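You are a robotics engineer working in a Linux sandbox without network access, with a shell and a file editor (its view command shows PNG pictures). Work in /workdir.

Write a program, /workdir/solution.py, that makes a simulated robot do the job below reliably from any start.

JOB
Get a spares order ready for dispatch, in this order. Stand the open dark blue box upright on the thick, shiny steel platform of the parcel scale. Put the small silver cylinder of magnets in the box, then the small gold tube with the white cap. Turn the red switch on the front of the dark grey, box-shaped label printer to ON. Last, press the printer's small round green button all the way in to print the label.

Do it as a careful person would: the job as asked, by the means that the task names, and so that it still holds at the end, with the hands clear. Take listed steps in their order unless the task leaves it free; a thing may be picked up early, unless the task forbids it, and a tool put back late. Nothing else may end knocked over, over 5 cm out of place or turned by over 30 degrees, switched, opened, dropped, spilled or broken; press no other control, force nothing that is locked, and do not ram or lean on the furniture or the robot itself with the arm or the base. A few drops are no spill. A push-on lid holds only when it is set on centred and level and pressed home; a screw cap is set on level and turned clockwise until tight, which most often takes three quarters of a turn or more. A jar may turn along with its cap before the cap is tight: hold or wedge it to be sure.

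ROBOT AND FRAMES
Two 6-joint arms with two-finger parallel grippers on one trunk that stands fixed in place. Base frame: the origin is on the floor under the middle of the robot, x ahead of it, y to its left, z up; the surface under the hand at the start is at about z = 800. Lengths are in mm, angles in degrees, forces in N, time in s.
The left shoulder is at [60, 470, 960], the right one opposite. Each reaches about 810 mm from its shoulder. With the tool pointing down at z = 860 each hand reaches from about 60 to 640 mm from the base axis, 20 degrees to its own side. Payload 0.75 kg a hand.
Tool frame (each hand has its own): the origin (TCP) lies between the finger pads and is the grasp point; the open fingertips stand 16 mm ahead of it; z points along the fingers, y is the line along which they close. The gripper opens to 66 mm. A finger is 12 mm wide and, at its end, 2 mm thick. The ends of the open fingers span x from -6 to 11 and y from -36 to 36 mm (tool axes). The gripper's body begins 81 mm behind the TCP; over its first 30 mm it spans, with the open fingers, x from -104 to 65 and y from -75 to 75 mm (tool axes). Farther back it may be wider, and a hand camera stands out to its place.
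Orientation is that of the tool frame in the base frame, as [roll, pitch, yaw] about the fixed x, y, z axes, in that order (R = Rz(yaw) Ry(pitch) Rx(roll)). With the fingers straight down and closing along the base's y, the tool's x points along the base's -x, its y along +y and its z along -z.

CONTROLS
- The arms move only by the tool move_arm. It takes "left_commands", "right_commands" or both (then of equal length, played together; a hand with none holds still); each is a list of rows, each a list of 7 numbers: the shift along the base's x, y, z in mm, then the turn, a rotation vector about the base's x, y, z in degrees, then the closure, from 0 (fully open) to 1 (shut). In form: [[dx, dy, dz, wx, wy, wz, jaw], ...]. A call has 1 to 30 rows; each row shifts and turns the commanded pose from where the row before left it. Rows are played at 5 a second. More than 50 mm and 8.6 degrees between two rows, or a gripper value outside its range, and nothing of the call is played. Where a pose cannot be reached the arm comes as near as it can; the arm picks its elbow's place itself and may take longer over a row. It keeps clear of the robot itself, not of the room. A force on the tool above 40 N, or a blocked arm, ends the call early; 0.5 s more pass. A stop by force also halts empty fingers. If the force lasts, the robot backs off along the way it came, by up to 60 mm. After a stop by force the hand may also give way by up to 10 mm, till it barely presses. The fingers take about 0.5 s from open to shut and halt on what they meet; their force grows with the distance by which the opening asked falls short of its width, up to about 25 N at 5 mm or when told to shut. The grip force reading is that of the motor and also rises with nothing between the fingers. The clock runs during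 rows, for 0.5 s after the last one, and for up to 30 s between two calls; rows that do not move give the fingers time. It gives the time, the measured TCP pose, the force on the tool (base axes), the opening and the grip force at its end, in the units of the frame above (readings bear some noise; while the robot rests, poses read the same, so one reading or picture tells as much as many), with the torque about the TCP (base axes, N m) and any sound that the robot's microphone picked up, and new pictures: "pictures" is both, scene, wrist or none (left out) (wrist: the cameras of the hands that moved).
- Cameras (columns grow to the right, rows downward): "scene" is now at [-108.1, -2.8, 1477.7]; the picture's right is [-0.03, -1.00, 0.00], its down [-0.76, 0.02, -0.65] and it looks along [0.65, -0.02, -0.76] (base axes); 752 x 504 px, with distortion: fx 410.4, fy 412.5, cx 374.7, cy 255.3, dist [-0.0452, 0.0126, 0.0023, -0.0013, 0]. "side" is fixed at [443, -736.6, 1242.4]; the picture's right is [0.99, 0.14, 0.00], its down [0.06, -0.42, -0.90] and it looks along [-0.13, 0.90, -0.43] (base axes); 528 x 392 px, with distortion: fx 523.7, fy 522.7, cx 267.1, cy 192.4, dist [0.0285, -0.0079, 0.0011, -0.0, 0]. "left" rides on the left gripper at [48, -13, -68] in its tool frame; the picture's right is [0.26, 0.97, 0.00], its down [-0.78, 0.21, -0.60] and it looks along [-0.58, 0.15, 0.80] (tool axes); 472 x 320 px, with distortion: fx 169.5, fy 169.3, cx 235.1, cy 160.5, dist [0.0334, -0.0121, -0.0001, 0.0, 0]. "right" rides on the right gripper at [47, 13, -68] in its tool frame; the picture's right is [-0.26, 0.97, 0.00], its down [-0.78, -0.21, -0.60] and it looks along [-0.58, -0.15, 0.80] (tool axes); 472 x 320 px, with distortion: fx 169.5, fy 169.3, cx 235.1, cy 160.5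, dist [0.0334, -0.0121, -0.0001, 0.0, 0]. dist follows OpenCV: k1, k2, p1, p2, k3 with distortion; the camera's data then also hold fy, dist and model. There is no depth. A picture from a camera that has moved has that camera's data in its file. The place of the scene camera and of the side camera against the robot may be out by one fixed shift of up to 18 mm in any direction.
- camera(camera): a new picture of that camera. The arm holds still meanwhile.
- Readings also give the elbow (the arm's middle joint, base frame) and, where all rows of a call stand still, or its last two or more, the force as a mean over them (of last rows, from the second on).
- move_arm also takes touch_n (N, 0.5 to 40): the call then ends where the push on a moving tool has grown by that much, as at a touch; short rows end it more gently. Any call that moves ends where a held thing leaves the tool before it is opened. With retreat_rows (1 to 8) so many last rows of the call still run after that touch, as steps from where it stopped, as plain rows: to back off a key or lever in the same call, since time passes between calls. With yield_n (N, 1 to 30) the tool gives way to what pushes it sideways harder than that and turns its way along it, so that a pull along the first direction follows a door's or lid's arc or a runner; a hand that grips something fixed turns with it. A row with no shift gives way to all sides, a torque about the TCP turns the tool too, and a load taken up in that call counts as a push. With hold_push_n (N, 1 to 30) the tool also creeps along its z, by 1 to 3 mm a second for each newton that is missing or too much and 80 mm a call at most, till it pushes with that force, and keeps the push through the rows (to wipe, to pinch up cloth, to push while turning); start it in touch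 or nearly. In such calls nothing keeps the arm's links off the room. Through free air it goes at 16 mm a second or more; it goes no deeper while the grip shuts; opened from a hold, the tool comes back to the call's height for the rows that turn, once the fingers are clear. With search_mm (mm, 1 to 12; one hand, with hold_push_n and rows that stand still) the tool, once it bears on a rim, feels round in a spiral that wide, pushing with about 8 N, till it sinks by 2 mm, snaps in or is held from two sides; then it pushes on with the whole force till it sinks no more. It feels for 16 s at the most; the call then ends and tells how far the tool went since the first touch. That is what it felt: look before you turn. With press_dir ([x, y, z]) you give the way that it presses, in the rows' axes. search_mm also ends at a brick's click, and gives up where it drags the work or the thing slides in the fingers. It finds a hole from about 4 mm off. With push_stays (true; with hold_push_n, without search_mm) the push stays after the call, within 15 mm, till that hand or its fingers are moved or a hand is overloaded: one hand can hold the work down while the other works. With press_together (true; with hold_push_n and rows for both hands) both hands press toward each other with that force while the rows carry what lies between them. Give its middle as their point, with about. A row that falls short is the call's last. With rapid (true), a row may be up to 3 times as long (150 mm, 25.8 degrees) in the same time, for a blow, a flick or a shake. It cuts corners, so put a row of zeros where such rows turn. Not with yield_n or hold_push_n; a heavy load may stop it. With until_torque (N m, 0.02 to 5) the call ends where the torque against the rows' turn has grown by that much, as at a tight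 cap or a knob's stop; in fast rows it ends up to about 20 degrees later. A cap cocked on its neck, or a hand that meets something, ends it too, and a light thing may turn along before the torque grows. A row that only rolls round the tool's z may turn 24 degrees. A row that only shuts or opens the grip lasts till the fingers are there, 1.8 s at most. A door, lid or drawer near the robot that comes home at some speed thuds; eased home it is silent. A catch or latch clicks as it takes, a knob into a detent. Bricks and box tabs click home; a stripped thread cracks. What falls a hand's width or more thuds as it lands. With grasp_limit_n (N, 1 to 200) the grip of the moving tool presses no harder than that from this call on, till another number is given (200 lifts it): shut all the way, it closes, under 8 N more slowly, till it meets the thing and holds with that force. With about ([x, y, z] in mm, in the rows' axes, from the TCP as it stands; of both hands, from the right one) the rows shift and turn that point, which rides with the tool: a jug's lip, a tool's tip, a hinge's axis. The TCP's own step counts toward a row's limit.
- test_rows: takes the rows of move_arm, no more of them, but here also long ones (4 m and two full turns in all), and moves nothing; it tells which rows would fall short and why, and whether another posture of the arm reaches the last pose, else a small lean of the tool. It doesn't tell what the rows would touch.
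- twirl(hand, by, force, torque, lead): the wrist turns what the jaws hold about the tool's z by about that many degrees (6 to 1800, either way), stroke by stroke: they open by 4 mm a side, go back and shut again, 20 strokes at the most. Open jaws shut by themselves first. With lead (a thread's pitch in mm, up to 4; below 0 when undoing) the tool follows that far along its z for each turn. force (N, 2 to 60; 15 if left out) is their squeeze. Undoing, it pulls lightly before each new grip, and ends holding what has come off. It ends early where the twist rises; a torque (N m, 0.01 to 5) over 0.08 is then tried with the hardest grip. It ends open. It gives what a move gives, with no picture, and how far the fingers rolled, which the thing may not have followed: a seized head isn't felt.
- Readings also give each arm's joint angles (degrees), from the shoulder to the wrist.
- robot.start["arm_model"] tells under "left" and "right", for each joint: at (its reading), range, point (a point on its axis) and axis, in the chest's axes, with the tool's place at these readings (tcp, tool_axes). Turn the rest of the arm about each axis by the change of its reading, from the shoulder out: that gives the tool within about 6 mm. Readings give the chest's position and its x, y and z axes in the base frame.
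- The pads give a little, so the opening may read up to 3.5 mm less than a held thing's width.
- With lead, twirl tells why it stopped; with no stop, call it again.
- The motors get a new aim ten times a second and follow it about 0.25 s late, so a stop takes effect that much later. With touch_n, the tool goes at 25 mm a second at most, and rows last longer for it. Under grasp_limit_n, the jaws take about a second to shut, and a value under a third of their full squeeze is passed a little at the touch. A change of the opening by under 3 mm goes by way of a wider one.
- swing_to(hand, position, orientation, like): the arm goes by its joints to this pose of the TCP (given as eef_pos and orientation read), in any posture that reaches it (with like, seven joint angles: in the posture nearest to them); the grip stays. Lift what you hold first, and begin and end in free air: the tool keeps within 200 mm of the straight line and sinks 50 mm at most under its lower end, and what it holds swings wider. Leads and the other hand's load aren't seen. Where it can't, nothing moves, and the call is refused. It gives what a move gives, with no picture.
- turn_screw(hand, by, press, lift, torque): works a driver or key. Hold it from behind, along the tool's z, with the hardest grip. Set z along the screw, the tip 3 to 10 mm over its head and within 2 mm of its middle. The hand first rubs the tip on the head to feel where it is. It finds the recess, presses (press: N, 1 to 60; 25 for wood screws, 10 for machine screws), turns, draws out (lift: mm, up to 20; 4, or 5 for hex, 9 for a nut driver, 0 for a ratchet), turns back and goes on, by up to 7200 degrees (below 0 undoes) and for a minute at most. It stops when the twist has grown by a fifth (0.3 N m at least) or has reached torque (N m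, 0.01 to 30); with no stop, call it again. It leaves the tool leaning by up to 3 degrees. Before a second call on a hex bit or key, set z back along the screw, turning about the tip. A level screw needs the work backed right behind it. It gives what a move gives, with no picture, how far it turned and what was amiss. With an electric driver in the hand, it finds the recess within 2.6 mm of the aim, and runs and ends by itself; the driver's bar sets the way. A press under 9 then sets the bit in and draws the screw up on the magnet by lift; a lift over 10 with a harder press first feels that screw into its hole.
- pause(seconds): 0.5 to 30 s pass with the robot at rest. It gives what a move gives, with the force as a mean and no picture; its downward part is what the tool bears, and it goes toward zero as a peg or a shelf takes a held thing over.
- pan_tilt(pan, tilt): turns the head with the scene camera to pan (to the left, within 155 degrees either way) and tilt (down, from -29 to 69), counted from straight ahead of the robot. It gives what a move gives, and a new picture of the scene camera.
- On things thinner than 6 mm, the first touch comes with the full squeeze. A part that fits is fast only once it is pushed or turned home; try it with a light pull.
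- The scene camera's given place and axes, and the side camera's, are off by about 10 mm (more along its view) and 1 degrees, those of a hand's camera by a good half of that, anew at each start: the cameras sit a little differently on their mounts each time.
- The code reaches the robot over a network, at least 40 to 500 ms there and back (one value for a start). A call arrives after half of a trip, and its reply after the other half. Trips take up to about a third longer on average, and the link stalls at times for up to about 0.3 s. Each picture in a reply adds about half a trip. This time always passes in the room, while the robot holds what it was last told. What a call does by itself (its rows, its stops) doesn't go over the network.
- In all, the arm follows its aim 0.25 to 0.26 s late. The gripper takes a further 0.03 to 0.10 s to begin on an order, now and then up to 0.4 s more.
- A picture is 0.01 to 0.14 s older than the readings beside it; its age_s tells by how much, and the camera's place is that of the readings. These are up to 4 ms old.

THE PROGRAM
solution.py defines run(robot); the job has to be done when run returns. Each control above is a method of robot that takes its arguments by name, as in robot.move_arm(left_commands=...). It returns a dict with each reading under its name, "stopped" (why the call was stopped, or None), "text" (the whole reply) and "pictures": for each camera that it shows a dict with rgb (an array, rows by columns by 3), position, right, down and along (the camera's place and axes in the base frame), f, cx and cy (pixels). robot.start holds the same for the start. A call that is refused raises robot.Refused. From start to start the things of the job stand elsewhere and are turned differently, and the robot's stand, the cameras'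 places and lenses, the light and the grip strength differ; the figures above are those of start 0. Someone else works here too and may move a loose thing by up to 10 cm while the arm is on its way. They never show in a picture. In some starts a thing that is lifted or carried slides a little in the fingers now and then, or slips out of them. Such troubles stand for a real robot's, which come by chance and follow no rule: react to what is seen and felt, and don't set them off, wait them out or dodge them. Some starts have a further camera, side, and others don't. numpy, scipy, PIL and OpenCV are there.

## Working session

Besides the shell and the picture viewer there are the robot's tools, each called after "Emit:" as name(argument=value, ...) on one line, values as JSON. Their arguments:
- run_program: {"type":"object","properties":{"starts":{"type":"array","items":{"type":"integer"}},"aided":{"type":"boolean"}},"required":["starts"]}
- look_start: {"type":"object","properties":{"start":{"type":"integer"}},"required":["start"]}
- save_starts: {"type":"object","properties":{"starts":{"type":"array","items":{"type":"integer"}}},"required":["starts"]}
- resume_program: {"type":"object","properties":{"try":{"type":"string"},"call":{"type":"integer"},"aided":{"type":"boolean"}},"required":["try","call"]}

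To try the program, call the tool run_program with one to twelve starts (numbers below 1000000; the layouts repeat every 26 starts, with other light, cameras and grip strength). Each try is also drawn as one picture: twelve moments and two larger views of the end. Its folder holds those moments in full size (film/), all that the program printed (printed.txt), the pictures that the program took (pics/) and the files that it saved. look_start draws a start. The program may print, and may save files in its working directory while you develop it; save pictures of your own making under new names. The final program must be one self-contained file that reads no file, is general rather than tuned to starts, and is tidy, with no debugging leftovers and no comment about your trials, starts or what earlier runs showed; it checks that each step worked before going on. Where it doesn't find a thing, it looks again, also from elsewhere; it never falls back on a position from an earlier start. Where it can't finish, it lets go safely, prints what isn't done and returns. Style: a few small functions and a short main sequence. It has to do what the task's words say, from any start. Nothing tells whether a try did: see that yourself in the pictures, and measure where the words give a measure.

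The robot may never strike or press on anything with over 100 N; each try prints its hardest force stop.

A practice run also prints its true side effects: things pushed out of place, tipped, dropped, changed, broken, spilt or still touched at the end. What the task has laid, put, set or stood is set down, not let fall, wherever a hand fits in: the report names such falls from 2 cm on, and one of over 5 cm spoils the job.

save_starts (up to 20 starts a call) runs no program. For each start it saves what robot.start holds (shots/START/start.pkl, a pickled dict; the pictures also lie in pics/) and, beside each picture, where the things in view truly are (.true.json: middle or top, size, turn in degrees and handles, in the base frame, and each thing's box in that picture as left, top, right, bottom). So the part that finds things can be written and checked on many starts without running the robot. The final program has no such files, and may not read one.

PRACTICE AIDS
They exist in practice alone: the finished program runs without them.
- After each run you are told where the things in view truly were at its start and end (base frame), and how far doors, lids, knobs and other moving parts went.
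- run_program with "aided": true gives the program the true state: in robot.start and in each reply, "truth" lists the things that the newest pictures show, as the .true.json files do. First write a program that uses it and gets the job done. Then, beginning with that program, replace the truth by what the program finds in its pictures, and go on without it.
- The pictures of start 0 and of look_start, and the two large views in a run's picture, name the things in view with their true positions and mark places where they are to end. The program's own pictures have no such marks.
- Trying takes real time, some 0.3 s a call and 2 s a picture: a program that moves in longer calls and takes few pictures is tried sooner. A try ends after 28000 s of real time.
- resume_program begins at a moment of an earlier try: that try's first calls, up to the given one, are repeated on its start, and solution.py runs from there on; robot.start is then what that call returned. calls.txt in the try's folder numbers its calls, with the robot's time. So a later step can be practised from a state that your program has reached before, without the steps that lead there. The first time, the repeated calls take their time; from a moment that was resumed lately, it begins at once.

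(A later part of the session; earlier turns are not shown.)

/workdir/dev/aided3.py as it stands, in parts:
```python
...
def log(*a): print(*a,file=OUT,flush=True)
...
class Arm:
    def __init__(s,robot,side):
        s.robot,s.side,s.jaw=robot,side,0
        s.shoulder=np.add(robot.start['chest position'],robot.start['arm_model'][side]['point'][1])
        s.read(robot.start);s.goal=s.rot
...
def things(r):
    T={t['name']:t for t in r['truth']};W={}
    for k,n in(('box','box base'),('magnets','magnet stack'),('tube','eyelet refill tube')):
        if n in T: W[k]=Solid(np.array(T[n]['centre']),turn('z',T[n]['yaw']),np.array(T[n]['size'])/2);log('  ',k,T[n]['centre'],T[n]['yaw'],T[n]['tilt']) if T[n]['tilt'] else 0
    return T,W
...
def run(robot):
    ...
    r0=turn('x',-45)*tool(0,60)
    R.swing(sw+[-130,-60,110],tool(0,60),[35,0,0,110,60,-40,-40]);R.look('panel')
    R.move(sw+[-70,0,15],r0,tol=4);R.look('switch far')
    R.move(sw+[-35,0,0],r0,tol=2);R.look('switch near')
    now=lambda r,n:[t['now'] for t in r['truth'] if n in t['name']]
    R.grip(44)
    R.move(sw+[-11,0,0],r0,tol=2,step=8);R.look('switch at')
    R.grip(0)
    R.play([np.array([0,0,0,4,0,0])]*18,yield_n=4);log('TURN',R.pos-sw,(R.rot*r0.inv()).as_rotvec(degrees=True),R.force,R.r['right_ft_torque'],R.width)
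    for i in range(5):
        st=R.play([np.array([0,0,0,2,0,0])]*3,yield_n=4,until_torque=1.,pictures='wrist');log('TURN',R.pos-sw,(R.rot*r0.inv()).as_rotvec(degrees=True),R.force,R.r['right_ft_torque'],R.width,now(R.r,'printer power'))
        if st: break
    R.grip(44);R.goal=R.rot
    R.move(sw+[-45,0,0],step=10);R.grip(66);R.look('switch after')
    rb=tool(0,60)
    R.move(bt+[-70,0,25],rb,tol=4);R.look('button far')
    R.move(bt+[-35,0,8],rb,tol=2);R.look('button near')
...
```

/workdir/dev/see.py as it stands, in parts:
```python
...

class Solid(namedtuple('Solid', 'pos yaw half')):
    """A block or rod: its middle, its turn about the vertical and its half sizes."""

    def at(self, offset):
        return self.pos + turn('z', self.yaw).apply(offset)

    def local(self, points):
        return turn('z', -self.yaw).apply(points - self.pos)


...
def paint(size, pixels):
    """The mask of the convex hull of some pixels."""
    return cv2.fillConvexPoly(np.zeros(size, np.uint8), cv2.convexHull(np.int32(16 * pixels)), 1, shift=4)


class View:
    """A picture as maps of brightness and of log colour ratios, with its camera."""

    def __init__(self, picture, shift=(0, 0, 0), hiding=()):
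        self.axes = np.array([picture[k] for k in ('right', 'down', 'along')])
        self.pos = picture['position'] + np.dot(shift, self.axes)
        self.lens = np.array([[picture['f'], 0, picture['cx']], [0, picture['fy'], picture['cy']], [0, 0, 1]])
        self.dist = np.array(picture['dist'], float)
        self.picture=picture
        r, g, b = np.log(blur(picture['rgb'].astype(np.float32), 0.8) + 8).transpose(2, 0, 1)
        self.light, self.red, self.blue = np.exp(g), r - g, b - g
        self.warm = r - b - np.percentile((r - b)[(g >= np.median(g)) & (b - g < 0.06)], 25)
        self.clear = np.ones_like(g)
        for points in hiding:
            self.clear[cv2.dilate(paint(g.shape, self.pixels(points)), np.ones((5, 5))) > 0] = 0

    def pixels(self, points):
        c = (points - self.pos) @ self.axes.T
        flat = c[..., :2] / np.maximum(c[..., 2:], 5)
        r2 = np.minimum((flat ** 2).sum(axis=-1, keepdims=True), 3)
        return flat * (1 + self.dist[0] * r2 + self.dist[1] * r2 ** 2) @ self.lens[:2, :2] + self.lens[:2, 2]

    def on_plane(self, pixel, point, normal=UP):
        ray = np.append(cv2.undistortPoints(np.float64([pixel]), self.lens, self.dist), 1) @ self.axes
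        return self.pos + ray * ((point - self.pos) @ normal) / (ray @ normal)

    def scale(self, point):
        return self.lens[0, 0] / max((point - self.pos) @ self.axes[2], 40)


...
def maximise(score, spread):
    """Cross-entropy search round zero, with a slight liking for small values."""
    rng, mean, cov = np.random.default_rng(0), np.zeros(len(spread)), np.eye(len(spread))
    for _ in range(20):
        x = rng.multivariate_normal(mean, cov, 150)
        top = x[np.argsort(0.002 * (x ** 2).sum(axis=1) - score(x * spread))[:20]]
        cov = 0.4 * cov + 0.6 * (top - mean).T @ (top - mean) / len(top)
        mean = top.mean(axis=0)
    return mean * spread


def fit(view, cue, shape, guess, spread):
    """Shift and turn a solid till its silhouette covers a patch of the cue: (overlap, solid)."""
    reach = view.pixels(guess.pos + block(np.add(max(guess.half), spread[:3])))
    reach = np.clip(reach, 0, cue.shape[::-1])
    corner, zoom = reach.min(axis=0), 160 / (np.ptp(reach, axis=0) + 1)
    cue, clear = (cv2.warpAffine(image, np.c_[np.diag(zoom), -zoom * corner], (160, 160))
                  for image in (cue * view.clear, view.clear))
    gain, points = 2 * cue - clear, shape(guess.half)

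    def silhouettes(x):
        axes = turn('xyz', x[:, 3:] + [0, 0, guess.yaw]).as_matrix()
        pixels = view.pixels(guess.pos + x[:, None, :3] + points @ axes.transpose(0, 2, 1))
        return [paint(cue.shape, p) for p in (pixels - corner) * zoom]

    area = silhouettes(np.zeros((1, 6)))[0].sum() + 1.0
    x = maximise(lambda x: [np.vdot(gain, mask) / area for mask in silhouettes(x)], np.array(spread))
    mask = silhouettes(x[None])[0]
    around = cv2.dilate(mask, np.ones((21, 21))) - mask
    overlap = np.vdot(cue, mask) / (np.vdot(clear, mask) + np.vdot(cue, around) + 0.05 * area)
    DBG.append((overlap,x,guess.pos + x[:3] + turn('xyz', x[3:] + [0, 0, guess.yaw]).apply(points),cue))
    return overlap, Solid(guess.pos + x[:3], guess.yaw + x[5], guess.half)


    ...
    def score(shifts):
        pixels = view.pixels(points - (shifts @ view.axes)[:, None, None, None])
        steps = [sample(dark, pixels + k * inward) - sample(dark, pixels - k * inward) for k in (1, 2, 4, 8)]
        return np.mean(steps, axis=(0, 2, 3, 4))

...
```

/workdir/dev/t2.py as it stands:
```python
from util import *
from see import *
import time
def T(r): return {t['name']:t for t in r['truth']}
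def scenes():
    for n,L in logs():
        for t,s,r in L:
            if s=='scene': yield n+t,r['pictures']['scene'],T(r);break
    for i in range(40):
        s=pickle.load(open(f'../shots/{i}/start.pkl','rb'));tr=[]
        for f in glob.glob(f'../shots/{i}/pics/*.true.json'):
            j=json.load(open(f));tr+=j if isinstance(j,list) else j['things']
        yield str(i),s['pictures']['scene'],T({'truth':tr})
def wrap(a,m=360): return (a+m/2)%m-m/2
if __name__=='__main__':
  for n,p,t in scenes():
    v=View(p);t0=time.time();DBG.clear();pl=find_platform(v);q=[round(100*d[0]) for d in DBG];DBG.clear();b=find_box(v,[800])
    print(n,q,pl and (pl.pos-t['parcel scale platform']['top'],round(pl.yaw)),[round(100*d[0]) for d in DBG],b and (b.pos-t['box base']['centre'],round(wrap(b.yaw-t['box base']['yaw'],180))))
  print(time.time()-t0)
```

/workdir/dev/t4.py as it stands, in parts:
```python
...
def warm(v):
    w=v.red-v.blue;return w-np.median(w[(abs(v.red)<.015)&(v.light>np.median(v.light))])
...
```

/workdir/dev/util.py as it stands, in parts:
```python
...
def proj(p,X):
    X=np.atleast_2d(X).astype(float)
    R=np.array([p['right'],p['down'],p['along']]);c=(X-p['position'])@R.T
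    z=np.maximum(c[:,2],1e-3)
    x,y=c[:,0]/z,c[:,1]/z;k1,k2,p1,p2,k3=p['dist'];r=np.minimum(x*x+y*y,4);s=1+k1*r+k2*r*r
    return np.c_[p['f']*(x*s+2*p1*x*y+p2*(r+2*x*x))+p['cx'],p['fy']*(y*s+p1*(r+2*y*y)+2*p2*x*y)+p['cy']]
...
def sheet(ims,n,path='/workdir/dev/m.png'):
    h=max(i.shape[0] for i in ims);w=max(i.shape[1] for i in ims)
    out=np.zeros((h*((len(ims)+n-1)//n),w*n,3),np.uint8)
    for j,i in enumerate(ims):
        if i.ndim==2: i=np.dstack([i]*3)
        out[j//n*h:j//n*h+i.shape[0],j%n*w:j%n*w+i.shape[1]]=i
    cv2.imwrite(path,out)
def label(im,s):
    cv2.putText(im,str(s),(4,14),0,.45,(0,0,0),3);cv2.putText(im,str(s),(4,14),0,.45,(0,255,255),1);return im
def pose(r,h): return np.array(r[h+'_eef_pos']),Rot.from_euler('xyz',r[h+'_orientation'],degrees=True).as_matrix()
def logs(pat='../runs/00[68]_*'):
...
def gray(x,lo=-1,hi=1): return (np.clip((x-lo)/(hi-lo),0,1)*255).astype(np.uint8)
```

```bash
cd /workdir/dev; cat > sol.py <<'E'
"""Pack a spares order on the parcel scale, switch the label printer on and print the label.

The head camera finds the things roughly. A hand's own camera guides the last stretch, since the
arms' readings are off. Lengths are in mm, angles in degrees, forces in N.
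"""
import itertools
from collections import namedtuple

import cv2
import numpy as np
from numpy.linalg import norm
from scipy.ndimage import map_coordinates
from scipy.spatial.transform import Rotation

UP = np.array([0.0, 0.0, 1.0])
BENCH = 800.0
PLATFORM_TOP = BENCH + 59
HALF = {'box': (70, 50, 22.5), 'magnets': (9, 9, 20), 'tube': (8, 8, 25),
        'platform': (140, 160, 0), 'plate': (0, 40, 40), 'button': (5, 11, 11)}
HELD_WIDTH = {'box': (0.9, 6), 'magnets': (14.5, 20), 'tube': (13, 18)}
OPENING = {'box': 30, 'magnets': 42, 'tube': 42}
SWITCH_HEIGHT = BENCH + 75
KNOB_FRONT = np.array([-26, 0, 0])      # from the middle of the yellow plate behind the switch
BUTTON = np.array([-12, -122, -15])     # likewise
WIDE_OPEN = 66
REACH, HAND_LENGTH = 598, 200           # shoulder to wrist, wrist to grasp point
HANGING = [12, -25, 0, 113, 0, 91, 12]  # postures of the right arm
FLIPPED = [35, 0, 0, 110, 60, -40, -40]


class Setback(Exception):
    """A step did not go as planned."""


# ---------------------------------------------------------------- geometry

def turn(axes, angles):
    return Rotation.from_euler(axes, angles, degrees=True)


def tool(yaw=0, tilt=0):
    """Fingers down, then swung out by tilt toward the heading yaw."""
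    return turn('yz', [180 - tilt, yaw])


def wrap(angle, period=360):
    return (angle + period / 2) % period - period / 2


def heading(vector):
    return np.degrees(np.arctan2(vector[1], vector[0]))


class Solid(namedtuple('Solid', 'pos yaw half')):
    """A block or rod: its middle, its turn about the vertical and its half sizes."""

    def at(self, offset):
        return self.pos + turn('z', self.yaw).apply(offset)

    def gap(self, points, axes=3):
        """How far outside each point lies; with two axes, as seen from above."""
        return (abs(turn('z', -self.yaw).apply(points - self.pos)) - self.half)[..., :axes].max(axis=-1)


class Grasp(namedtuple('Grasp', 'offset yaw tilt')):
    """The place and turn of a hand against the thing that it holds."""

    def pose(self, thing, height=0):
        return thing.at(self.offset) + height * UP, tool(thing.yaw + self.yaw, self.tilt)


def block(half, n=2):
    return np.array(list(itertools.product(np.linspace(-1, 1, n), repeat=3))) * half


def rod(half):
    rims = [(end, np.cos(a), np.sin(a)) for end in (-1, 1) for a in np.arange(16) * np.pi / 8]
    return np.roll(rims, np.argmax(abs(half - np.median(half))), axis=1) * half


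def fingers(width):
    """Points on each of the two fingers, in the tool's frame."""
    one = np.array([(x, width / 2 + y, 16 - back) for back in (0, 10, 20, 35, 50, 70)
                    for x in (-6 - 0.4 * back, 0, 6 + 0.35 * back) for y in (0, 3 + 0.35 * back)])
    return np.array([one, one * (1, -1, 1)])


def hand(width):
    body = list(itertools.product((-104, -50, 0, 40), (-75, -25, 25, 75), [-81]))
    camera = [(x, y, z) for x, z in ((45, -50), (65, -68)) for y in (-25, 0, 25)]
    return np.vstack([*fingers(width), body, camera])


# ---------------------------------------------------------------- pictures

def ramp(x, low, high):
    return np.clip((x - low) / (high - low), 0, 1)


def blur(image, sigma):
    return cv2.GaussianBlur(image, (0, 0), sigma)


def sample(image, pixels):
    return map_coordinates(image, [pixels[..., 1], pixels[..., 0]], order=1)


def paint(size, pixels):
    """The mask of the convex hull of some pixels."""
    return cv2.fillConvexPoly(np.zeros(size, np.uint8), cv2.convexHull(np.int32(16 * pixels)), 1, shift=4)


def blobs(mask, least):
    """The middles of a mask's patches, the largest first."""
    _, _, stats, middles = cv2.connectedComponentsWithStats(np.uint8(mask))
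    return [middles[i] for i in np.argsort(-stats[:, 4]) if i and stats[i, 4] >= least]


class View:
    """A picture as maps of brightness and of log colour ratios, with its camera."""

    def __init__(self, picture, shift=(0, 0, 0), hiding=()):
        self.axes = np.array([picture[k] for k in ('right', 'down', 'along')])
        self.pos = picture['position'] + np.dot(shift, self.axes)
        self.lens = np.array([[picture['f'], 0, picture['cx']], [0, picture['fy'], picture['cy']], [0, 0, 1]])
        self.dist = np.float64(picture['dist'])
        r, g, b = np.log(blur(np.float32(picture['rgb']), 0.8) + 8).transpose(2, 0, 1)
        self.light, self.red, self.blue = np.exp(g), r - g, b - g
        self.warm = r - b - np.percentile((r - b)[g >= np.percentile(g, 60)], 25)  # zero on the bench
        self.clear = np.ones_like(g)
        for points in hiding:
            self.clear[cv2.dilate(paint(g.shape, self.pixels(points)), np.ones((5, 5))) > 0] = 0

    def pixels(self, points):
        c = (points - self.pos) @ self.axes.T
        flat = c[..., :2] / np.maximum(c[..., 2:], 5)
        r2 = np.minimum((flat ** 2).sum(axis=-1, keepdims=True), 3)
        return flat * (1 + self.dist[0] * r2 + self.dist[1] * r2 ** 2) @ self.lens[:2, :2] + self.lens[:2, 2]

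    def on_plane(self, pixel, point, normal=UP):
        ray = np.append(cv2.undistortPoints(np.float64([pixel]), self.lens, self.dist), 1) @ self.axes
        return self.pos + ray * ((point - self.pos) @ normal) / (ray @ normal)

    def scale(self, point):
        return self.lens[0, 0] / max((point - self.pos) @ self.axes[2], 40)


def maximise(score, spread):
    """Cross-entropy search round zero, with a slight liking for small values."""
    rng, mean, cov = np.random.default_rng(0), np.zeros(len(spread)), np.eye(len(spread))
    for _ in range(20):
        x = rng.multivariate_normal(mean, cov, 150)
        top = x[np.argsort(0.002 * (x ** 2).sum(axis=1) - score(x * spread))[:20]]
        cov = 0.4 * cov + 0.6 * (top - mean).T @ (top - mean) / len(top)
        mean = top.mean(axis=0)
    return mean * spread


def fit(view, cue, shape, guess, spread):
    """Shift and turn a solid till its silhouette covers a patch of the cue: (overlap, solid)."""
    window = np.clip(view.pixels(guess.pos + block(np.add(max(guess.half), spread[:3]))), 0, cue.shape[::-1])
    corner, zoom = window.min(axis=0), 160 / (np.ptp(window, axis=0) + 1)
    cue, clear = (cv2.warpAffine(image, np.c_[np.diag(zoom), -zoom * corner], (160, 160))
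                  for image in (cue * view.clear, view.clear))
    gain, points = 2 * cue - clear, shape(guess.half)

    def silhouettes(x):
        axes = turn('xyz', x[:, 3:] + [0, 0, guess.yaw]).as_matrix()
        pixels = view.pixels(guess.pos + x[:, None, :3] + points @ axes.transpose(0, 2, 1))
        return [paint(cue.shape, p) for p in (pixels - corner) * zoom]

    area = silhouettes(np.zeros((1, 6)))[0].sum() + 1.0
    change = maximise(lambda x: [np.vdot(gain, mask) / area for mask in silhouettes(x)], spread)
    inside = silhouettes(change[None])[0]
    around = cv2.dilate(inside, np.ones((21, 21))) - inside
    overlap = np.vdot(cue, inside) / (np.vdot(clear, inside) + np.vdot(cue, around) + 0.05 * area)
    return overlap, Solid(guess.pos + change[:3], guess.yaw + change[5], guess.half)


def best(rated, least=-np.inf):
    rating, choice = max(rated, key=lambda pair: pair[0], default=(least, None))
    return choice if rating > least else None


def darkness(view):
    return ramp(view.light, 130, 50) * ramp(view.blue, 0.17, 0.07)


def camera_shift(view, pos, rot, dark):
    """How far a hand camera sits from its given place, told by the edges of the open fingers."""
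    tip = np.array([(-16.5, 36.6, -14), (-5.75, 33, 16), (5.75, 33, 16), (10.2, 47.5, -9)])
    tips = pos + np.array([tip, tip[::-1] * (1, -1, 1)]) @ rot.as_matrix().T
    points = np.linspace(tips[:, :-1], tips[:, 1:], 10)[1:-1]
    along = np.diff(view.pixels(tips), axis=1)
    inward = along[..., ::-1] * (-1, 1) / norm(along, axis=2, keepdims=True)

    def contrast(shifts):
        pixels = view.pixels(points - (shifts @ view.axes)[:, None, None, None])
        steps = [sample(dark, pixels + k * inward) - sample(dark, pixels - k * inward) for k in (1, 2, 4, 8)]
        return np.mean(steps, axis=(0, 2, 3, 4))

    return maximise(contrast, (7, 7, 10))


# ---------------------------------------------------------------- finding things

def find_platform(view):
    cue = ramp(view.warm, 0.03, 0.1) * ramp(view.warm, 0.4, 0.3) * ramp(view.light, 70, 90)
    patches = cv2.erode(np.uint8(blur(cue, 1.5) > 0.6), np.ones((15, 15)))
    places = [view.on_plane(p, PLATFORM_TOP * UP) for p in blobs(patches, 1000)]
    return best([fit(view, cue, block, Solid(p, 0, HALF['platform']), (35, 35, 0.2, 0.3, 0.3, 8))
                 for p in places if 300 < p[0] < 900 and p[1] > -100], 0.5)


def find_printer(view):
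    """The plate of that red switch which has a green button beside it."""
    knobs = [view.on_plane(p, SWITCH_HEIGHT * UP) for p in blobs(view.red > 0.55, 30)]
    buttons = [view.on_plane(p, (SWITCH_HEIGHT + BUTTON[2]) * UP)
               for p in blobs((view.red < -0.4) & (view.blue < -0.2), 20)]
    pair = best([(-norm(button - knob - BUTTON * (0, 1, 1)), (knob, button))
                 for knob in knobs for button in buttons], -40)
    if pair:
        knob = Solid(pair[0], heading(pair[0] - pair[1]) - 90, HALF['plate'])
        return knob._replace(pos=knob.at(-KNOB_FRONT / 2))


def find_plate(view, guess):
    cue = cv2.morphologyEx(ramp(view.warm, 0.3, 0.7), cv2.MORPH_CLOSE, np.ones((9, 9)))
    return best([fit(view, cue, block, guess, (25, 30, 30, 4, 3, 3))], 0.75)


def find_button(view, guess):
    cue = ramp(view.red, -0.2, -0.5) * ramp(view.blue, -0.08, -0.2)
    return best([fit(view, cue, rod, guess, (2, 15, 15, 0.1, 2, 2))], 0.55)


def pointer_angle(view, plate):
    """Where the white line on the knob points, clockwise from straight up: ON is 45."""
    white = ramp(view.warm, 0.7, 0.2)

    def whiteness(x):
        line = np.multiply.outer(np.linspace(4, 16, 7), turn('x', x[:, :1]).apply(UP)) + x * (0, 1, 1)
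        pixels = view.pixels(plate.at(KNOB_FRONT + line.reshape(-1, 3)))
        return sample(white, pixels).reshape(7, -1).mean(axis=0)

    return wrap(maximise(whiteness, (45, 1, 1))[0])


def support(view, pixel, half, platform):
    """Where a thing seen at this pixel is, resting on the platform or else on the bench."""
    high = view.on_plane(pixel, (PLATFORM_TOP + half[2]) * UP)
    return high if platform.gap(high, 2) < 0 else view.on_plane(pixel, (BENCH + half[2]) * UP)


def find_box(view, platform, guess=None):
    cue, spread = ramp(view.blue, 0.03, 0.17), (30, 30, 1, 2, 2, 30)
    places = [support(view, p, HALF['box'], platform) for p in blobs(cue > 0.7, 300)[:2]]
    anywhere = (fit(view, cue, block, Solid(p, yaw, HALF['box']), spread)
                for p in places if norm(p[:2]) < 900 for yaw in (0, 60, 120))
    expected = guess and best([fit(view, cue, block, guess, (20, 20, 1, 2, 2, 6))], 0.8)
    return expected or best(anywhere, 0.65)


def rod_cue(view, floor, window):
    """What tells a small metal rod from the bench, the platform or the box's floor under it."""
    if floor < PLATFORM_TOP - 20:
        cue = ramp(view.warm, 0.025, 0.1)
    elif floor < PLATFORM_TOP + 2:
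        odd = abs(view.light / (cv2.medianBlur(np.uint8(view.light / 1.1), 2 * len(window) + 1) * 1.1) - 1)
        cue = np.float32(ramp(blur(odd, len(window) / 20), 0.04, 0.14) * (view.blue < 0.03))
    else:
        cue = ramp(view.blue, 0.14, 0.04)
    return cv2.morphologyEx(cue * view.clear, cv2.MORPH_TOPHAT, window)


def rod_name(view, thing):
    warmth = view.warm[paint(view.warm.shape, view.pixels(thing.at(rod(thing.half)))) > 0]
    return 'tube' if (warmth > 0.3).sum() > 0.08 * warmth.size else 'magnets'


def find_rod(view, name, near, allowed):
    """The magnets or the tube, standing or lying at an allowed place on the floor through near."""
    radius, _, length = HALF[name]
    size, lying = radius * view.scale(near + length * UP), (length, radius, radius)
    window = np.ones((2 * int(2.2 * size) + 1,) * 2)
    cue = rod_cue(view, near[2], window)
    spots = blur(cue, size)
    rows, columns = np.nonzero((spots == cv2.dilate(spots, window)) & (spots > 0.12))
    peaks = [p for p in np.c_[columns, rows][np.argsort(-spots[rows, columns])]
             if allowed(view.on_plane(p, near + 15 * UP))]
    fits = []
    for peak, (yaw, half) in itertools.product(peaks[:4], [(0, HALF[name]), (0, lying), (90, lying)]):
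        guess = Solid(view.on_plane(peak, near + half[2] * UP), yaw, half)
        overlap, thing = fit(view, cue, rod, guess, (10, 10, 0, 1, 1, 45 * (half == lying)))
        if rod_name(view, thing) == name:
            fits.append((overlap - 0.05 * (half == lying), thing))
    return best(fits, 0.33)


def find_loose_rod(view, name, world):
    platform, box = world['platform'], world.get('box')
    printer = obstacles(world)['printer']

    def on_bench(p):
        seen_high = view.on_plane(view.pixels(p), (PLATFORM_TOP - 15) * UP)
        return (-300 < p[0] - platform.pos[0] < 150 and abs(p[1]) < 480
                and printer.gap(p, 2) > 30 and platform.gap(seen_high, 2) > 8)

    def on_platform(p):
        return platform.gap(p, 2) < -12 and not (box and box.gap(p, 2) < 8)

    return (find_rod(view, name, np.array([350, 0, BENCH]), on_bench)
            or find_rod(view, name, np.append(platform.pos[:2], PLATFORM_TOP), on_platform))


def find_packed_rod(view, name, box):
    return find_rod(view, name, np.append(box.pos[:2], PLATFORM_TOP + 4), lambda p: box.gap(p, 2) < 0)


def find_again(view, name, world):
    """A closer sight of a thing that is roughly known."""
    old = world[name]
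    if name == 'box':
        new = find_box(view, world['platform'], old)
    else:
        new = find_rod(view, name, old.pos - old.half[2] * UP, lambda p: norm(p - old.pos) < 70)
    if not new:
        raise Setback(f'lost sight of the {name}')
    return new._replace(yaw=old.yaw + wrap(new.yaw - old.yaw, 180))


# ---------------------------------------------------------------- the arms

class Arm:
    def __init__(self, robot, side):
        self.robot, self.side, self.opening = robot, side, WIDE_OPEN
        self.shoulder = np.add(robot.start['chest position'], robot.start['arm_model'][side]['point'][1])
        self.home = np.array([280, 0.9 * self.shoulder[1], BENCH + 260])
        self.dark = darkness(View(robot.start['pictures'][side]))
        self.read(robot.start)
        self.aim = self.rot

    def read(self, reply):
        self.reply, self.width = reply, reply[f'{self.side}_width']
        self.pos, angles, self.force, self.torque = (
            np.array(reply[f'{self.side}_{k}']) for k in ('eef_pos', 'orientation', 'force', 'ft_torque'))
        self.rot = turn('xyz', angles)

    def play(self, step, count, **options):
        """Repeat a step; true if a touch that was watched for ended it."""
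        row = [*map(float, step), 1 - self.opening / WIDE_OPEN]
        for left in range(count, 0, -30):
            self.read(self.robot.move_arm(**{f'{self.side}_commands': [row] * min(left, 30)}, **options))
            why = self.reply['stopped']
            if why and 'asked' not in why:
                raise Setback(why)
            if why:
                return True
        return False

    def move(self, pos, rot=None, within=10, step=25, **options):
        """Go straight to a pose, making up for the soft joints; true if a touch ended it."""
        self.aim = self.aim if rot is None else rot
        inward = turn('z', heading(self.wrist(pos, self.aim))).apply([-1, 0, 0])
        pos = pos + inward * max(0, -self.slack(pos, self.aim))
        for _ in range(8):
            gap = np.r_[pos - self.pos, (self.aim * self.rot.inv()).as_rotvec(degrees=True)]
            count = int(max(norm(gap[:3]) / step, norm(gap[3:]) / 6)) + 1
            if self.play(gap / count, count, **options):
                return True
            if norm(pos - self.pos) < within:
                break
        return False

    def swing(self, pos, rot, posture):
        self.aim = rot
        self.read(self.robot.swing_to(hand=self.side, position=pos.tolist(), like=posture,
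                                      orientation=rot.as_euler('xyz', degrees=True).tolist()))

    def grip(self, opening):
        self.opening = opening
        self.play(np.zeros(6), 2)

    def look(self):
        self.play(np.zeros(6), 1, pictures='wrist')
        picture = self.reply['pictures'][self.side]
        if self.opening == WIDE_OPEN:
            view = View(picture)
            self.dark = np.minimum(self.dark, darkness(view))
            self.shift = camera_shift(view, self.pos, self.rot, self.dark)
        return View(picture, self.shift, self.pos + fingers(self.width) @ self.rot.as_matrix().T)

    def wrist(self, pos, rot):
        return pos - rot.apply(HAND_LENGTH * UP) - self.shoulder

    def slack(self, pos, rot):
        """How much farther out than this pose the arm reaches."""
        wrist = self.wrist(pos, rot)
        return np.sqrt(REACH ** 2 - wrist[2] ** 2) - norm(wrist[:2])

    def reaches(self, grasp, thing, spare=0):
        pos, rot = grasp.pose(thing, 65)
        roll = wrap(thing.yaw + grasp.yaw - heading(pos - self.shoulder))
        return abs(roll) < 100 and self.slack(pos, rot) > spare

    def lower(self, height):
        """Sink till the load is felt to land, or to this height."""
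        self.move(np.append(self.pos[:2], height), step=3, within=np.inf, touch_n=max(5, 13 - self.force[2]))

    def withdraw(self):
        """Let go, and draw the fingers clear before they open wide."""
        self.grip(min(WIDE_OPEN, max(self.opening, self.width + 20)))
        back = self.rot.apply(-UP)
        self.move(self.pos + 70 * (UP if back[2] > 0.7 else back), self.rot, step=12)
        self.grip(WIDE_OPEN)

    def park(self):
        if norm(self.pos - self.home) > 50:
            self.move(np.append(self.pos[:2], max(self.pos[2], BENCH + 160)), within=25)
            self.move(self.home, tool(), step=35, within=40)


# ---------------------------------------------------------------- planning

def obstacles(world):
    platform, plate = world['platform'], world['plate']
    return {**world, 'platform': Solid(platform.at([28, 0, -30]), platform.yaw, (188, 170, 30)),
            'plate': Solid(plate.at(KNOB_FRONT / 2), plate.yaw, (13, 20, 20)),
            'printer': Solid(plate.at([105, -52, 0]), plate.yaw, (105, 100, 75)),
            'tray': Solid(plate.at([-42, -52, -62]), plate.yaw, (43, 57, 13))}


def clearance(points, name, world):
    return np.min([solid.gap(points) for other, solid in obstacles(world).items() if other != name], axis=0)


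def grasps(name, thing):
    """The ways to hold a thing, with their costs: a box by a wall, a rod across its axis."""
    if name == 'box':
        for wall, along, side, tilt in itertools.product(range(4), (0, -0.2, 0.2, -0.4, 0.4), (90, -90), range(0, 33, 8)):
            out, shift = thing.half[wall % 2] - 1, along * thing.half[1 - wall % 2]
            offset = turn('z', 90 * wall).apply([out, shift, 8])
            yield tilt + abs(shift) + out / 2, Grasp(offset, 90 * wall + side, tilt)
    elif thing.half == HALF[name]:
        for yaw, tilt in itertools.product(range(0, 360, 15), (0, 8, 16)):
            yield abs(tilt - 4), Grasp((thing.half[2] - 13) * UP, yaw, tilt)
    else:
        for yaw, skew, tilt in itertools.product((0, 180), (0, -20, 20), (0, 8, 16)):
            yield tilt + abs(skew), Grasp((17 - thing.half[2]) * UP, yaw + skew, tilt)


def best_grasp(arm, name, world, spare=0):
    """The handiest grasp that keeps the hand clear of the other things."""
    thing, shape, rated = world[name], hand(OPENING[name]), []
    for cost, grasp in grasps(name, thing):
        if arm.reaches(grasp, thing, spare):
            pos, rot = grasp.pose(thing)
            room = clearance(pos + rot.apply(shape), name, world).min()
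            roll = abs(wrap(thing.yaw + grasp.yaw - heading(pos - arm.shoulder)))
            change = np.degrees((rot * arm.rot.inv()).magnitude())
            if room > 0:
                rated.append((-cost - 0.1 * (roll + change) - 4 * max(0, 20 - room), grasp))
    return best(rated)


def relay_spot(left, right, name, world, grasp):
    """A free place on the bench where the right hand can leave a thing for the left one."""
    thing, rated = world[name], []
    for x, y, spin in itertools.product(range(-230, -60, 20), range(-140, 100, 20), (0, 30, 60, -30)):
        spot = Solid(np.array([world['platform'].pos[0] + x, y, thing.pos[2]]), thing.yaw + spin, thing.half)
        pos, rot = grasp.pose(spot)
        body = spot.at(block(spot.half, 7))
        if right.reaches(grasp, spot) and body[:, 0].min() > world['platform'].pos[0] - 265:
            room = clearance(np.vstack([body, pos + rot.apply(hand(OPENING[name]))]), name, world).min()
            far = max(0, 40 - left.slack(spot.pos + 70 * UP, tool()))
            rated.append((min(room, 60) - 0.5 * far - 0.05 * abs(spin) - 0.1 * abs(x + 180), room, spot))
    for _, room, spot in sorted(rated, key=lambda r: -r[0])[:40]:
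        if room > 12 and best_grasp(left, name, {**world, name: spot}, 35):
            return spot
    raise Setback(f'no room to pass the {name} to the left hand')


def scale_spot(arm, platform, grasp):
    """The box's place on the platform: clear of the display, and in reach for filling."""
    middle = platform.at([-40, 0, HALF['box'][2]])
    middle[1] += np.clip(norm((middle - arm.shoulder)[:2]) - 530, 0, 40)
    hand_yaw = -90 if wrap(grasp.yaw, 180) == 0 else 0
    return Solid(middle, platform.yaw + hand_yaw - grasp.yaw, HALF['box'])


# ---------------------------------------------------------------- handling

def pick(arm, name, world):
    """Home in on a thing and take it. Gives the grasp, and the world as this arm finds it."""
    for height, drift in (90, 60), (65, 30), (42, 12):
        if height > 50:
            grasp = best_grasp(arm, name, world)
        if not grasp:
            raise Setback(f'no way to grasp the {name}')
        arm.move(*grasp.pose(world[name], height), within=drift / 4)
        seen = find_again(arm.look(), name, world)
        shift = (seen.at(grasp.offset) - world[name].at(grasp.offset)) * (1, 1, 0)
        if norm(shift) > drift:
            raise Setback(f'the {name} moved')
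        world = {**{k: s._replace(pos=s.pos + shift) for k, s in world.items()}, name: seen}
    pos, rot = grasp.pose(seen)
    arm.grip(OPENING[name])
    arm.move(pos, rot, within=2, step=5, touch_n=16)
    if norm(arm.pos - pos) > 8:
        raise Setback(f'the fingers met something above the {name}')
    arm.grip(0)
    check_hold(arm, name)
    return grasp, world


def check_hold(arm, name):
    if not HELD_WIDTH[name][0] < arm.width < HELD_WIDTH[name][1]:
        raise Setback(f'no good hold of the {name}')


def carry(arm, pos, rot):
    """Lift the load to the height of pos and go there, turning it only on the second half."""
    arm.move(np.append(arm.pos[:2], pos[2]), within=6, step=15)
    halfway = (arm.pos + pos) / 2
    arm.move(halfway, within=np.inf, step=20)
    arm.move(pos, rot, within=5, step=20)


def set_down(arm, name, pos, rot):
    arm.move(np.append(pos[:2], arm.pos[2]), rot, within=4)
    arm.move(pos + 16 * UP, within=4, step=5, touch_n=20)
    arm.lower(pos[2] - 12)
    arm.withdraw()


def look_into_box(arm, world):
    box = find_again(arm.look(), 'box', world)
    return box


def over_box(box):
    """From here the hand camera sees the whole box."""
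    yaw = wrap(box.yaw + 60, 180) - 60
    return box._replace(yaw=yaw).at([-30, 0, 85]), yaw


def put_in_box(arm, name, world, grasp):
    box, half = world['box'], world[name].half
    vantage, yaw = over_box(box)
    carry(arm, vantage, tool(yaw, grasp.tilt))
    for _ in range(3):
        seen = find_again(arm.look(), 'box', {**world, 'box': box})
        box, moved = seen, norm(seen.pos - box.pos)
        vantage, yaw = over_box(box)
        if moved < 20:
            break
        arm.move(vantage, tool(yaw, grasp.tilt))
    slot = box._replace(yaw=yaw).at([30 if name == 'magnets' else -30, 0, 0])
    slot[2] = PLATFORM_TOP + 4 + half[2]
    set_down(arm, name, *grasp.pose(Solid(slot, yaw - grasp.yaw, half)))


def aim_at_plate(arm, plate, offset, rot):
    """Bring the hand to a place before the switch's plate, and find the plate from there."""
    arm.move(plate.at(offset), rot, within=3)
    view = arm.look()
    seen = find_plate(view, plate)
    if not seen:
        raise Setback('lost sight of the switch')
    return plate._replace(pos=seen.pos), pointer_angle(view, seen)


class Job:
    def __init__(self, robot):
        self.robot, self.left, self.right = robot, Arm(robot, 'left'), Arm(robot, 'right')
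        self.arm = self.left

    def views(self):
        """Pictures of the bench: from the head, then from each hand."""
        self.left.park()
        self.right.park()
        for pan, tilt in (0, 50), (20, 58), (-20, 58):
            yield View(self.robot.pan_tilt(pan=pan, tilt=tilt)['pictures']['scene'])
        for arm in self.left, self.right:
            for share in 0.6, 0.1:
                arm.move(arm.home * (1, share, 1))
                view = arm.look()
                arm.park()
                yield view

    def survey(self, *wanted):
        """Where the things are, looking on till the wanted ones are found."""
        world = {}
        for view in self.views():
            finders = {'platform': lambda: find_platform(view), 'plate': lambda: find_printer(view),
                       'box': lambda: find_box(view, world['platform']),
                       'magnets': lambda: find_loose_rod(view, 'magnets', world),
                       'tube': lambda: find_loose_rod(view, 'tube', world)}
            for name, find in finders.items():
                found = world.get(name) or find()
                if found:
                    world[name] = found
                elif name in ('platform', 'plate'):
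                    break
            if {'plate', *wanted} <= set(world):
                return world
        raise Setback('could not find the ' + ', '.join({'platform', 'plate', *wanted} - set(world)))

    def let_go(self):
        arm = self.arm
        if arm.opening == 0 and arm.width > 0.9 and arm.rot.apply(UP)[2] < -0.7:
            arm.lower(BENCH + 15)
        if norm(arm.pos - arm.home) > 50:
            arm.withdraw()

    def take(self, name, world):
        """Get a thing into the left hand, by way of the right one if it is too far off."""
        if not best_grasp(self.left, name, world, 20):
            self.arm = self.right
            grasp, world = pick(self.right, name, world)
            spot = relay_spot(self.left, self.right, name, world, grasp)
            carry(self.right, *grasp.pose(spot, 70))
            set_down(self.right, name, *grasp.pose(spot))
            world = self.survey('box', name)
        self.arm = self.left
        return pick(self.left, name, world)

    def box_on_scale(self):
        world = self.survey('box')
        box = world['box']
        return world['platform'].gap(box.at(block(box.half)), 2).max() < 0

    def stand_box(self):
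        if not self.box_on_scale():
            world = self.survey('box')
            grasp, _ = self.take('box', world)
            spot = scale_spot(self.left, world['platform'], grasp)
            carry(self.left, *grasp.pose(spot, 35))
            set_down(self.left, 'box', *grasp.pose(spot))
        if not self.box_on_scale():
            raise Setback('the box is not on the platform')

    def packed(self, name, world):
        self.arm = self.left
        vantage, yaw = over_box(world['box'])
        self.left.move(vantage + 25 * UP, tool(yaw))
        view = self.left.look()
        return find_packed_rod(view, name, find_again(view, 'box', world))

    def pack(self, name):
        world = self.survey('box')
        if name not in world:
            if self.packed(name, world):
                return
            world = self.survey('box', name)
        grasp, world = self.take(name, world)
        put_in_box(self.left, name, world, grasp)
        if not self.packed(name, world):
            raise Setback(f'the {name} not seen in the box')

    def switch_on(self):
        arm = self.arm = self.right
        if norm(arm.pos - arm.home) < 50:
            self.plate = self.survey()['plate']
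            arm.look()
            arm.swing(self.plate.at([-150, -50, 100]), tool(self.plate.yaw, 60), FLIPPED)
        self.plate, angle = aim_at_plate(arm, self.plate, [-130, -10, 50], tool(self.plate.yaw, 65))
        if angle > 30:
            return
        rot = tool(self.plate.yaw, 76) * turn('z', angle)
        for back, opening in (55, WIDE_OPEN), (28, 36):
            arm.grip(opening)
            self.plate, _ = aim_at_plate(arm, self.plate, KNOB_FRONT + [-back, 0, back / 5], rot)
        arm.move(self.plate.at(KNOB_FRONT + [-2, 0, 2]), within=2, step=5, touch_n=25)
        arm.grip(0)
        if not 7 < arm.width < 17:
            raise Setback('no good hold of the switch')
        roll = np.r_[0, 0, 0, arm.rot.apply(UP)]
        arm.play(roll * (35 - angle) / 16, 16)
        for _ in range(8):
            arm.play(roll * 3, 1)
            if abs(arm.torque @ roll[3:]) > 0.55:
                break
        arm.withdraw()
        self.plate, angle = aim_at_plate(arm, self.plate, [-90, -20, 25], tool(self.plate.yaw, 60))
        if angle < 30:
            raise Setback('the switch is not at ON')

    def print_label(self):
        arm = self.arm = self.right
        self.plate, _ = aim_at_plate(arm, self.plate, [-90, -70, 20], tool(self.plate.yaw, 60))
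        button = Solid(self.plate.at(BUTTON), self.plate.yaw, HALF['button'])
        for back, opening in (65, WIDE_OPEN), (42, 30):
            arm.grip(opening)
            arm.move(button.at([-back, 0, back / 5]), within=2)
            button = find_button(arm.look(), button._replace(yaw=self.plate.yaw))
            if not button:
                raise Setback('lost sight of the button')
        arm.grip(0)
        arm.move(button.at([-30, 0, 8]), within=2)
        push = np.r_[turn('z', self.plate.yaw).apply([3, 0, 0]), 0, 0, 0]
        felt = arm.play(push, 11, touch_n=16)
        clicked = 'click' in arm.reply.get('heard', '')
        arm.withdraw()
        if not (felt and clicked):
            raise Setback('the button did not go all the way in')
        arm.move(self.plate.at([-150, -50, 100]))
        arm.swing(arm.home, tool(), HANGING)

    def attempt(self, step, tries):
        for _ in range(tries):
            try:
                step()
                return True
            except (Setback, self.robot.Refused) as trouble:
                print(f'Setback: {trouble}')
                self.let_go()
        return False


def run(robot):
    job = Job(robot)
    steps = {'stand the box on the scale': job.stand_box,
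             'put the magnets in the box': lambda: job.pack('magnets'),
             'put the tube in the box': lambda: job.pack('tube'),
             'switch the printer on': job.switch_on,
             'print the label': job.print_label}
    for done, step in enumerate(steps.values()):
        if not job.attempt(step, 5):
            print('Not done: ' + '; '.join(list(steps)[done:]))
            return
    print('The order is packed and its label printed.')
E
cat > harness.py <<'E'


# ==== development harness
import pickle as _pk, traceback as _tb
np.set_printoptions(precision=1, suppress=True, linewidth=200)
_OUT = open('out.txt', 'w'); _LOG = []; _N = [0]
def _log(*a): print(f'[{_N[0]}]', *a, file=_OUT, flush=True)
def _fmt(x):
    if isinstance(x, Solid): return f'S({x.pos} {x.yaw:.0f} {x.half})'
    if isinstance(x, Grasp): return f'G({x.offset} {x.yaw} {x.tilt})'
    if isinstance(x, Rotation): return f'R{x.as_euler("xyz", degrees=True)}'
    if isinstance(x, Arm): return x.side
    if isinstance(x, dict): return '{' + ' '.join(f'{k}:{_fmt(v)}' for k, v in x.items()) + '}'
    if isinstance(x, (View, Job)) or callable(x): return ''
    if isinstance(x, tuple): return ' '.join(map(_fmt, x))
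    if isinstance(x, (float, np.floating)): return f'{x:.2f}'
    return str(x)
def _trace(owner, name):
    f = owner[name] if isinstance(owner, dict) else getattr(owner, name)
    def g(*a, **k):
        try: r = f(*a, **k)
        except Exception as e: _log(name, 'RAISED', e); raise
        s = a[0]
        extra = f'| {s.pos} F{s.force} w{s.width}' if isinstance(s, Arm) else ''
        if name == 'play': 
            if not (a[1][3:].any() and not a[1][:3].any() or s.reply['stopped'] or 'heard' in s.reply or any('reach' in k for k in s.reply)): return r
            extra += f' T{(s.torque*100)} {_fmt(s.rot)} j{s.reply[s.side+"_joint angles"][4:]} {s.reply.get("heard","")} {[v for k,v in s.reply.items() if "reach" in k]}'
        _log(name, _fmt(tuple(x for x in a if not isinstance(x, dict) and not (isinstance(x, np.ndarray) and x.size > 9))), k or '', '->', _fmt(r), extra)
        return r
    owner.__setitem__(name, g) if isinstance(owner, dict) else setattr(owner, name, g)
for _n in 'fit find_again find_plate find_button pointer_angle camera_shift best_grasp relay_spot scale_spot find_packed_rod survey'.split():
    if _n in globals(): _trace(globals(), _n)
for _n in 'play move grip swing'.split(): _trace(Arm, _n)
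if hasattr(Job, 'survey'): _trace(Job, 'survey')
class _Robot:
    def __init__(s, r): s.r = r; s.start = r.start; s.Refused = r.Refused; _LOG.append((0, 'start', {}, r.start))
    def __getattr__(s, n):
        def g(**k):
            _N[0] += 1; r = getattr(s.r, n)(**k); _LOG.append((_N[0], n, k, r)); return r
        return g
_run = run
def run(robot):
    try: _run(_Robot(robot))
    except Exception: print(_tb.format_exc()[-900:])
    finally: _pk.dump(_LOG, open('calls.pkl', 'wb'))
E
cat > t10.py <<'E'
from t2 import scenes,T
from util import *
from sol import *
import time
NM={'magnets':'magnet stack','tube':'eyelet refill tube','box':'box base'}
class R: start=pickle.load(open('../shots/0/start.pkl','rb'))
print(R.start['arm_model']['left']['range'])
for n,p,t in scenes():
    j=Job(R);j.views=lambda:[View(p)];t0=time.time()
    try: w=j.survey()
    except Setback as e: print(n,e);continue
    b=w['box'].pos-t['box base']['centre'];b[2]=0
    e=lambda k,c:np.int32((w[k].pos-c-b)[:2].round()) if k in w else None
    print(n,np.int32(b[:2]),e('platform',t['parcel scale platform']['top']),round(w['platform'].yaw),e('plate',t['label printer power switch']['pivot']),round(w['plate'].yaw),[(e(k,t[NM[k]]['centre']),w[k].half[0]) if k in w else None for k in('magnets','tube')])
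print(time.time()-t0)
E
python t10.py | sed 's/array//g; s/, dtype=int32//g; s/  */ /g; s/[()]//g'
```

```text
[[-175.0, 175.0], [-104.0, 70.0], [0.0, 0.0], [2.0, 178.0], [-175.0, 175.0], [-105.0, 126.0], [-175.0, 175.0]]
006_start2box [-3 0] [-15 -9] 1 [-9 5] 2 [None, [ -2, -10], 8]
008_start1box [ 15 -15] [-4 0] 0 [-3 -5] 0 [[-3, 2], 9, [-5, 2], 8]
008_start11box [ -5 -14] [-6 -3] 0 [-3 -4] 0 [[-106, 375], 20, [0, 1], 8]
008_start12box [-20 11] [-16 -8] 1 [-9 5] 2 [[1, 6], 9, [-1, -7], 8]
008_start19box [-29 14] [-9 -9] 0 [-13 -3] 0 [[ 4, -2], 9, [ 1, -6], 8]
008_start20box [-4 8] [-13 -1] 0 [ 0 -2] 2 [[311, 378], 9, [-6, -2], 8]
008_start22box [-23 15] [-13 -12] 0 [-14 10] 1 [[-1, 7], 9, [ 3, -7], 8]
008_start4box [-17 12] [-17 -5] 0 [-11 4] 2 [None, [-7, -9], 8]
008_start5box [ -9 -13] [-4 -3] 0 [-1 -3] 0 [[-3, 2], 9, [-1, 2], 8]
0 [-9 -7] [-11 8] -1 [-1 -4] 0 [[-3, 1], 9, [-1, 1], 8]
1 [ 16 -14] [-12 10] 0 [-3 -4] 0 [[ 276, -333], 9, [-4, 3], 8]
2 [-4 2] [-17 -11] 0 [-9 4] 2 [[257, 210], 9, [-108, -536], 25]
3 [-21 2] [-10 10] 2 [-3 -1] 0 [[-1, 1], 9, [-5, -2], 8]
4 [-17 9] [-22 -3] 2 [-9 4] 2 [[172, 154], 9, [-7, -9], 8]
5 [-11 -13] [-5 -3] 0 [-1 -3] 0 [[-3, 1], 9, [-1, 2], 8]
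6 [-12 15] [-14 -5] 1 [-12 5] 1 [[334, 421], 20, [-114, 20], 25]
7 could not find the plate, platform
8 [-2 2] [-7 -9] 0 [-7 3] 0 [[5, 4], 9, [ 1, -7], 8]
9 [-14 2] [-10 5] 0 [-4 -2] 0 [[259, 245], 9, [-2, -1], 8]
10 could not find the plate
11 [ -3 -17] [ -9 -10] -1 [ 0 -5] 0 [[243, 28], 9, [ -58, -120], 25]
12 [-20 11] [-18 -9] 1 [-9 4] 1 [[ 223, -172], 9, [-1, -8], 8]
13 [-1 -5] [-15 1] -1 [-1 -2] 1 [[-1, 0], 9, [-5, -1], 8]
14 [3 7] [-14 9] 0 [ 1 -3] 1 [[242, 283], 9, [-101, -289], 25]
15 [ 6 -5] [-8 -2] 0 [-3 0] 1 [[290, 274], 9, [-106, -246], 25]
16 [-25 -11] [-8 6] 0 [-3 -4] 0 [[-2, 0], 9, [0, 2], 8]
17 [-30 6] [-12 -9] 0 [-13 1] 1 [[ 62, 340], 20, [ -68, -198], 25]
18 [-9 12] [-25 -10] 2 [-13 5] 2 [[-2, 6], 9, [-4, -7], 8]
19 could not find the plate
20 [-3 6] [-17 -2] 1 [ 1 -2] 2 [[278, 129], 9, [-7, 0], 8]
21 [-16 14] [-13 -2] 1 [-9 3] 1 [[202, 121], 9, [-3, -5], 8]
22 [-27 16] [-12 -12] 0 [-15 11] 1 [[ 161, -260], 9, [ 4, -8], 8]
23 [ 6 14] [-11 -3] 0 [ 6 -6] 0 [[ 0, -2], 9, [0, 1], 8]
24 [-6 13] [-17 1] 1 [-5 0] 1 [[0, 1], 9, [-3, -6], 8]
25 [-5 -8] [-7 -6] -1 [-8 0] 0 [[231, 182], 9, [ 5, -5], 8]
26 [-6 -6] [-17 -7] 1 [-11 4] 2 [[202, 201], 9, [-2, -5], 8]
27 could not find the plate
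28 [2 8] [-14 -5] 0 [-4 0] 1 [[154, 377], 9, [-1, -3], 8]
29 [-19 0] [-15 -5] 0 [-7 1] 0 [[-1, 2], 9, [-1, -3], 8]
30 [-8 10] [-15 -20] -1 [-17 -1] 1 [[133, 255], 9, [ -36, -250], 25]
31 [-10 21] [-11 -10] 0 [-7 5] 0 [[5, 8], 9, [ 1, -6], 8]
32 [-30 11] [-20 -5] 0 [-8 5] 2 [[358, 225], 9, [-3, -4], 8]
33 [ 10 -23] [-12 7] 0 [ 2 -4] 0 [[-3, 0], 9, [-2, 3], 8]
34 [-22 -17] [-10 -11] 0 [-9 4] 1 [[8, 4], 9, [ 5, -8], 8]
35 [22 15] [-18 6] 1 [-2 2] 1 [[2, 3], 9, [-5, -4], 8]
36 could not find the plate
37 [ -4 -25] [-10 -8] 0 [-1 -3] 1 [[251, 44], 9, [-1, 2], 8]
38 [-1 16] [-19 1] 1 [-6 3] 3 [[3, 4], 9, [-4, -6], 8]
39 [-1 -7] [-17 -7] 1 [-5 2] 1 [[228, 243], 9, [-4, -4], 8]
1.2792057991027832
```

```bash
cd /workdir/dev; cat > t11.py <<'E'
from t2 import scenes,T
from util import *
from sol import *
import sol
class R: start=pickle.load(open('../shots/0/start.pkl','rb'))
F=[];f0=sol.fit
def fit(*a): r=f0(*a);F.append(r);return r
sol.fit=fit;ims=[]
for n,p,t in list(scenes())[:9]:
    j=Job(R);v=View(p);j.views=lambda:[v];w=j.survey();F.clear();find_loose_rod(v,'magnets',w)
    print(n,np.int32(t['magnet stack']['centre']),[(round(100*q),*map(int,s.pos)) for q,s in [max(F[i:i+3],key=lambda f:f[0]) for i in range(0,len(F),3)]])
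    c=v.pixels(np.array(t['magnet stack']['centre']));f=lambda im:cv2.resize(cv2.getRectSubPix(im,(50,50),tuple(c)),None,fx=3,fy=3)
    ims.append(np.vstack([f(p['rgb'][...,::-1].copy())]+[np.dstack([f(x)]*3) for x in(gray(v.warm,0,.12),gray(rod_cue(v,800,np.ones((19,19))),0,1))]))
sheet(ims,9)
E
python t11.py
```

```text
006_start2box [ 349 -205  820] [(56, 200, -352, 809), (56, 199, -181, 809), (52, 201, -419, 809), (83, 319, 189, 809), (14, 381, 386, 868), (17, 586, 377, 868)]
008_start1box [372  13 820] [(76, 370, 117, 809), (56, 384, 0, 820), (35, 432, 345, 809), (16, 434, 256, 820)]
008_start11box [ 308 -117  820] [(56, 192, 60, 809), (60, 192, 112, 809), (55, 195, 365, 809), (61, 196, 243, 809)]
008_start12box [ 456 -248  820] [(81, 338, 113, 809), (59, 436, -230, 820), (37, 268, 389, 809), (42, 441, 308, 809)]
008_start19box [493 -95 820] [(79, 316, 161, 808), (52, 467, -82, 820), (39, 388, 360, 809), (28, 222, 439, 809)]
008_start20box [ 280 -174  820] [(58, 189, -116, 809), (59, 189, 32, 809), (52, 188, -304, 809), (57, 187, 162, 809), (58, 587, 212, 879)]
008_start22box [ 489 -173  820] [(80, 302, 59, 820), (66, 464, -150, 820), (39, 227, 328, 809), (39, 216, 448, 820)]
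008_start4box [ 371 -175  820] [(55, 177, -308, 809), (50, 176, -402, 820), (74, 213, 139, 820), (52, 179, -141, 809), (19, 372, 352, 868)]
008_start5box [ 307 -342  820] [(79, 349, 10, 809), (63, 294, -353, 820), (33, 238, 323, 809), (29, 402, 481, 809)]
```

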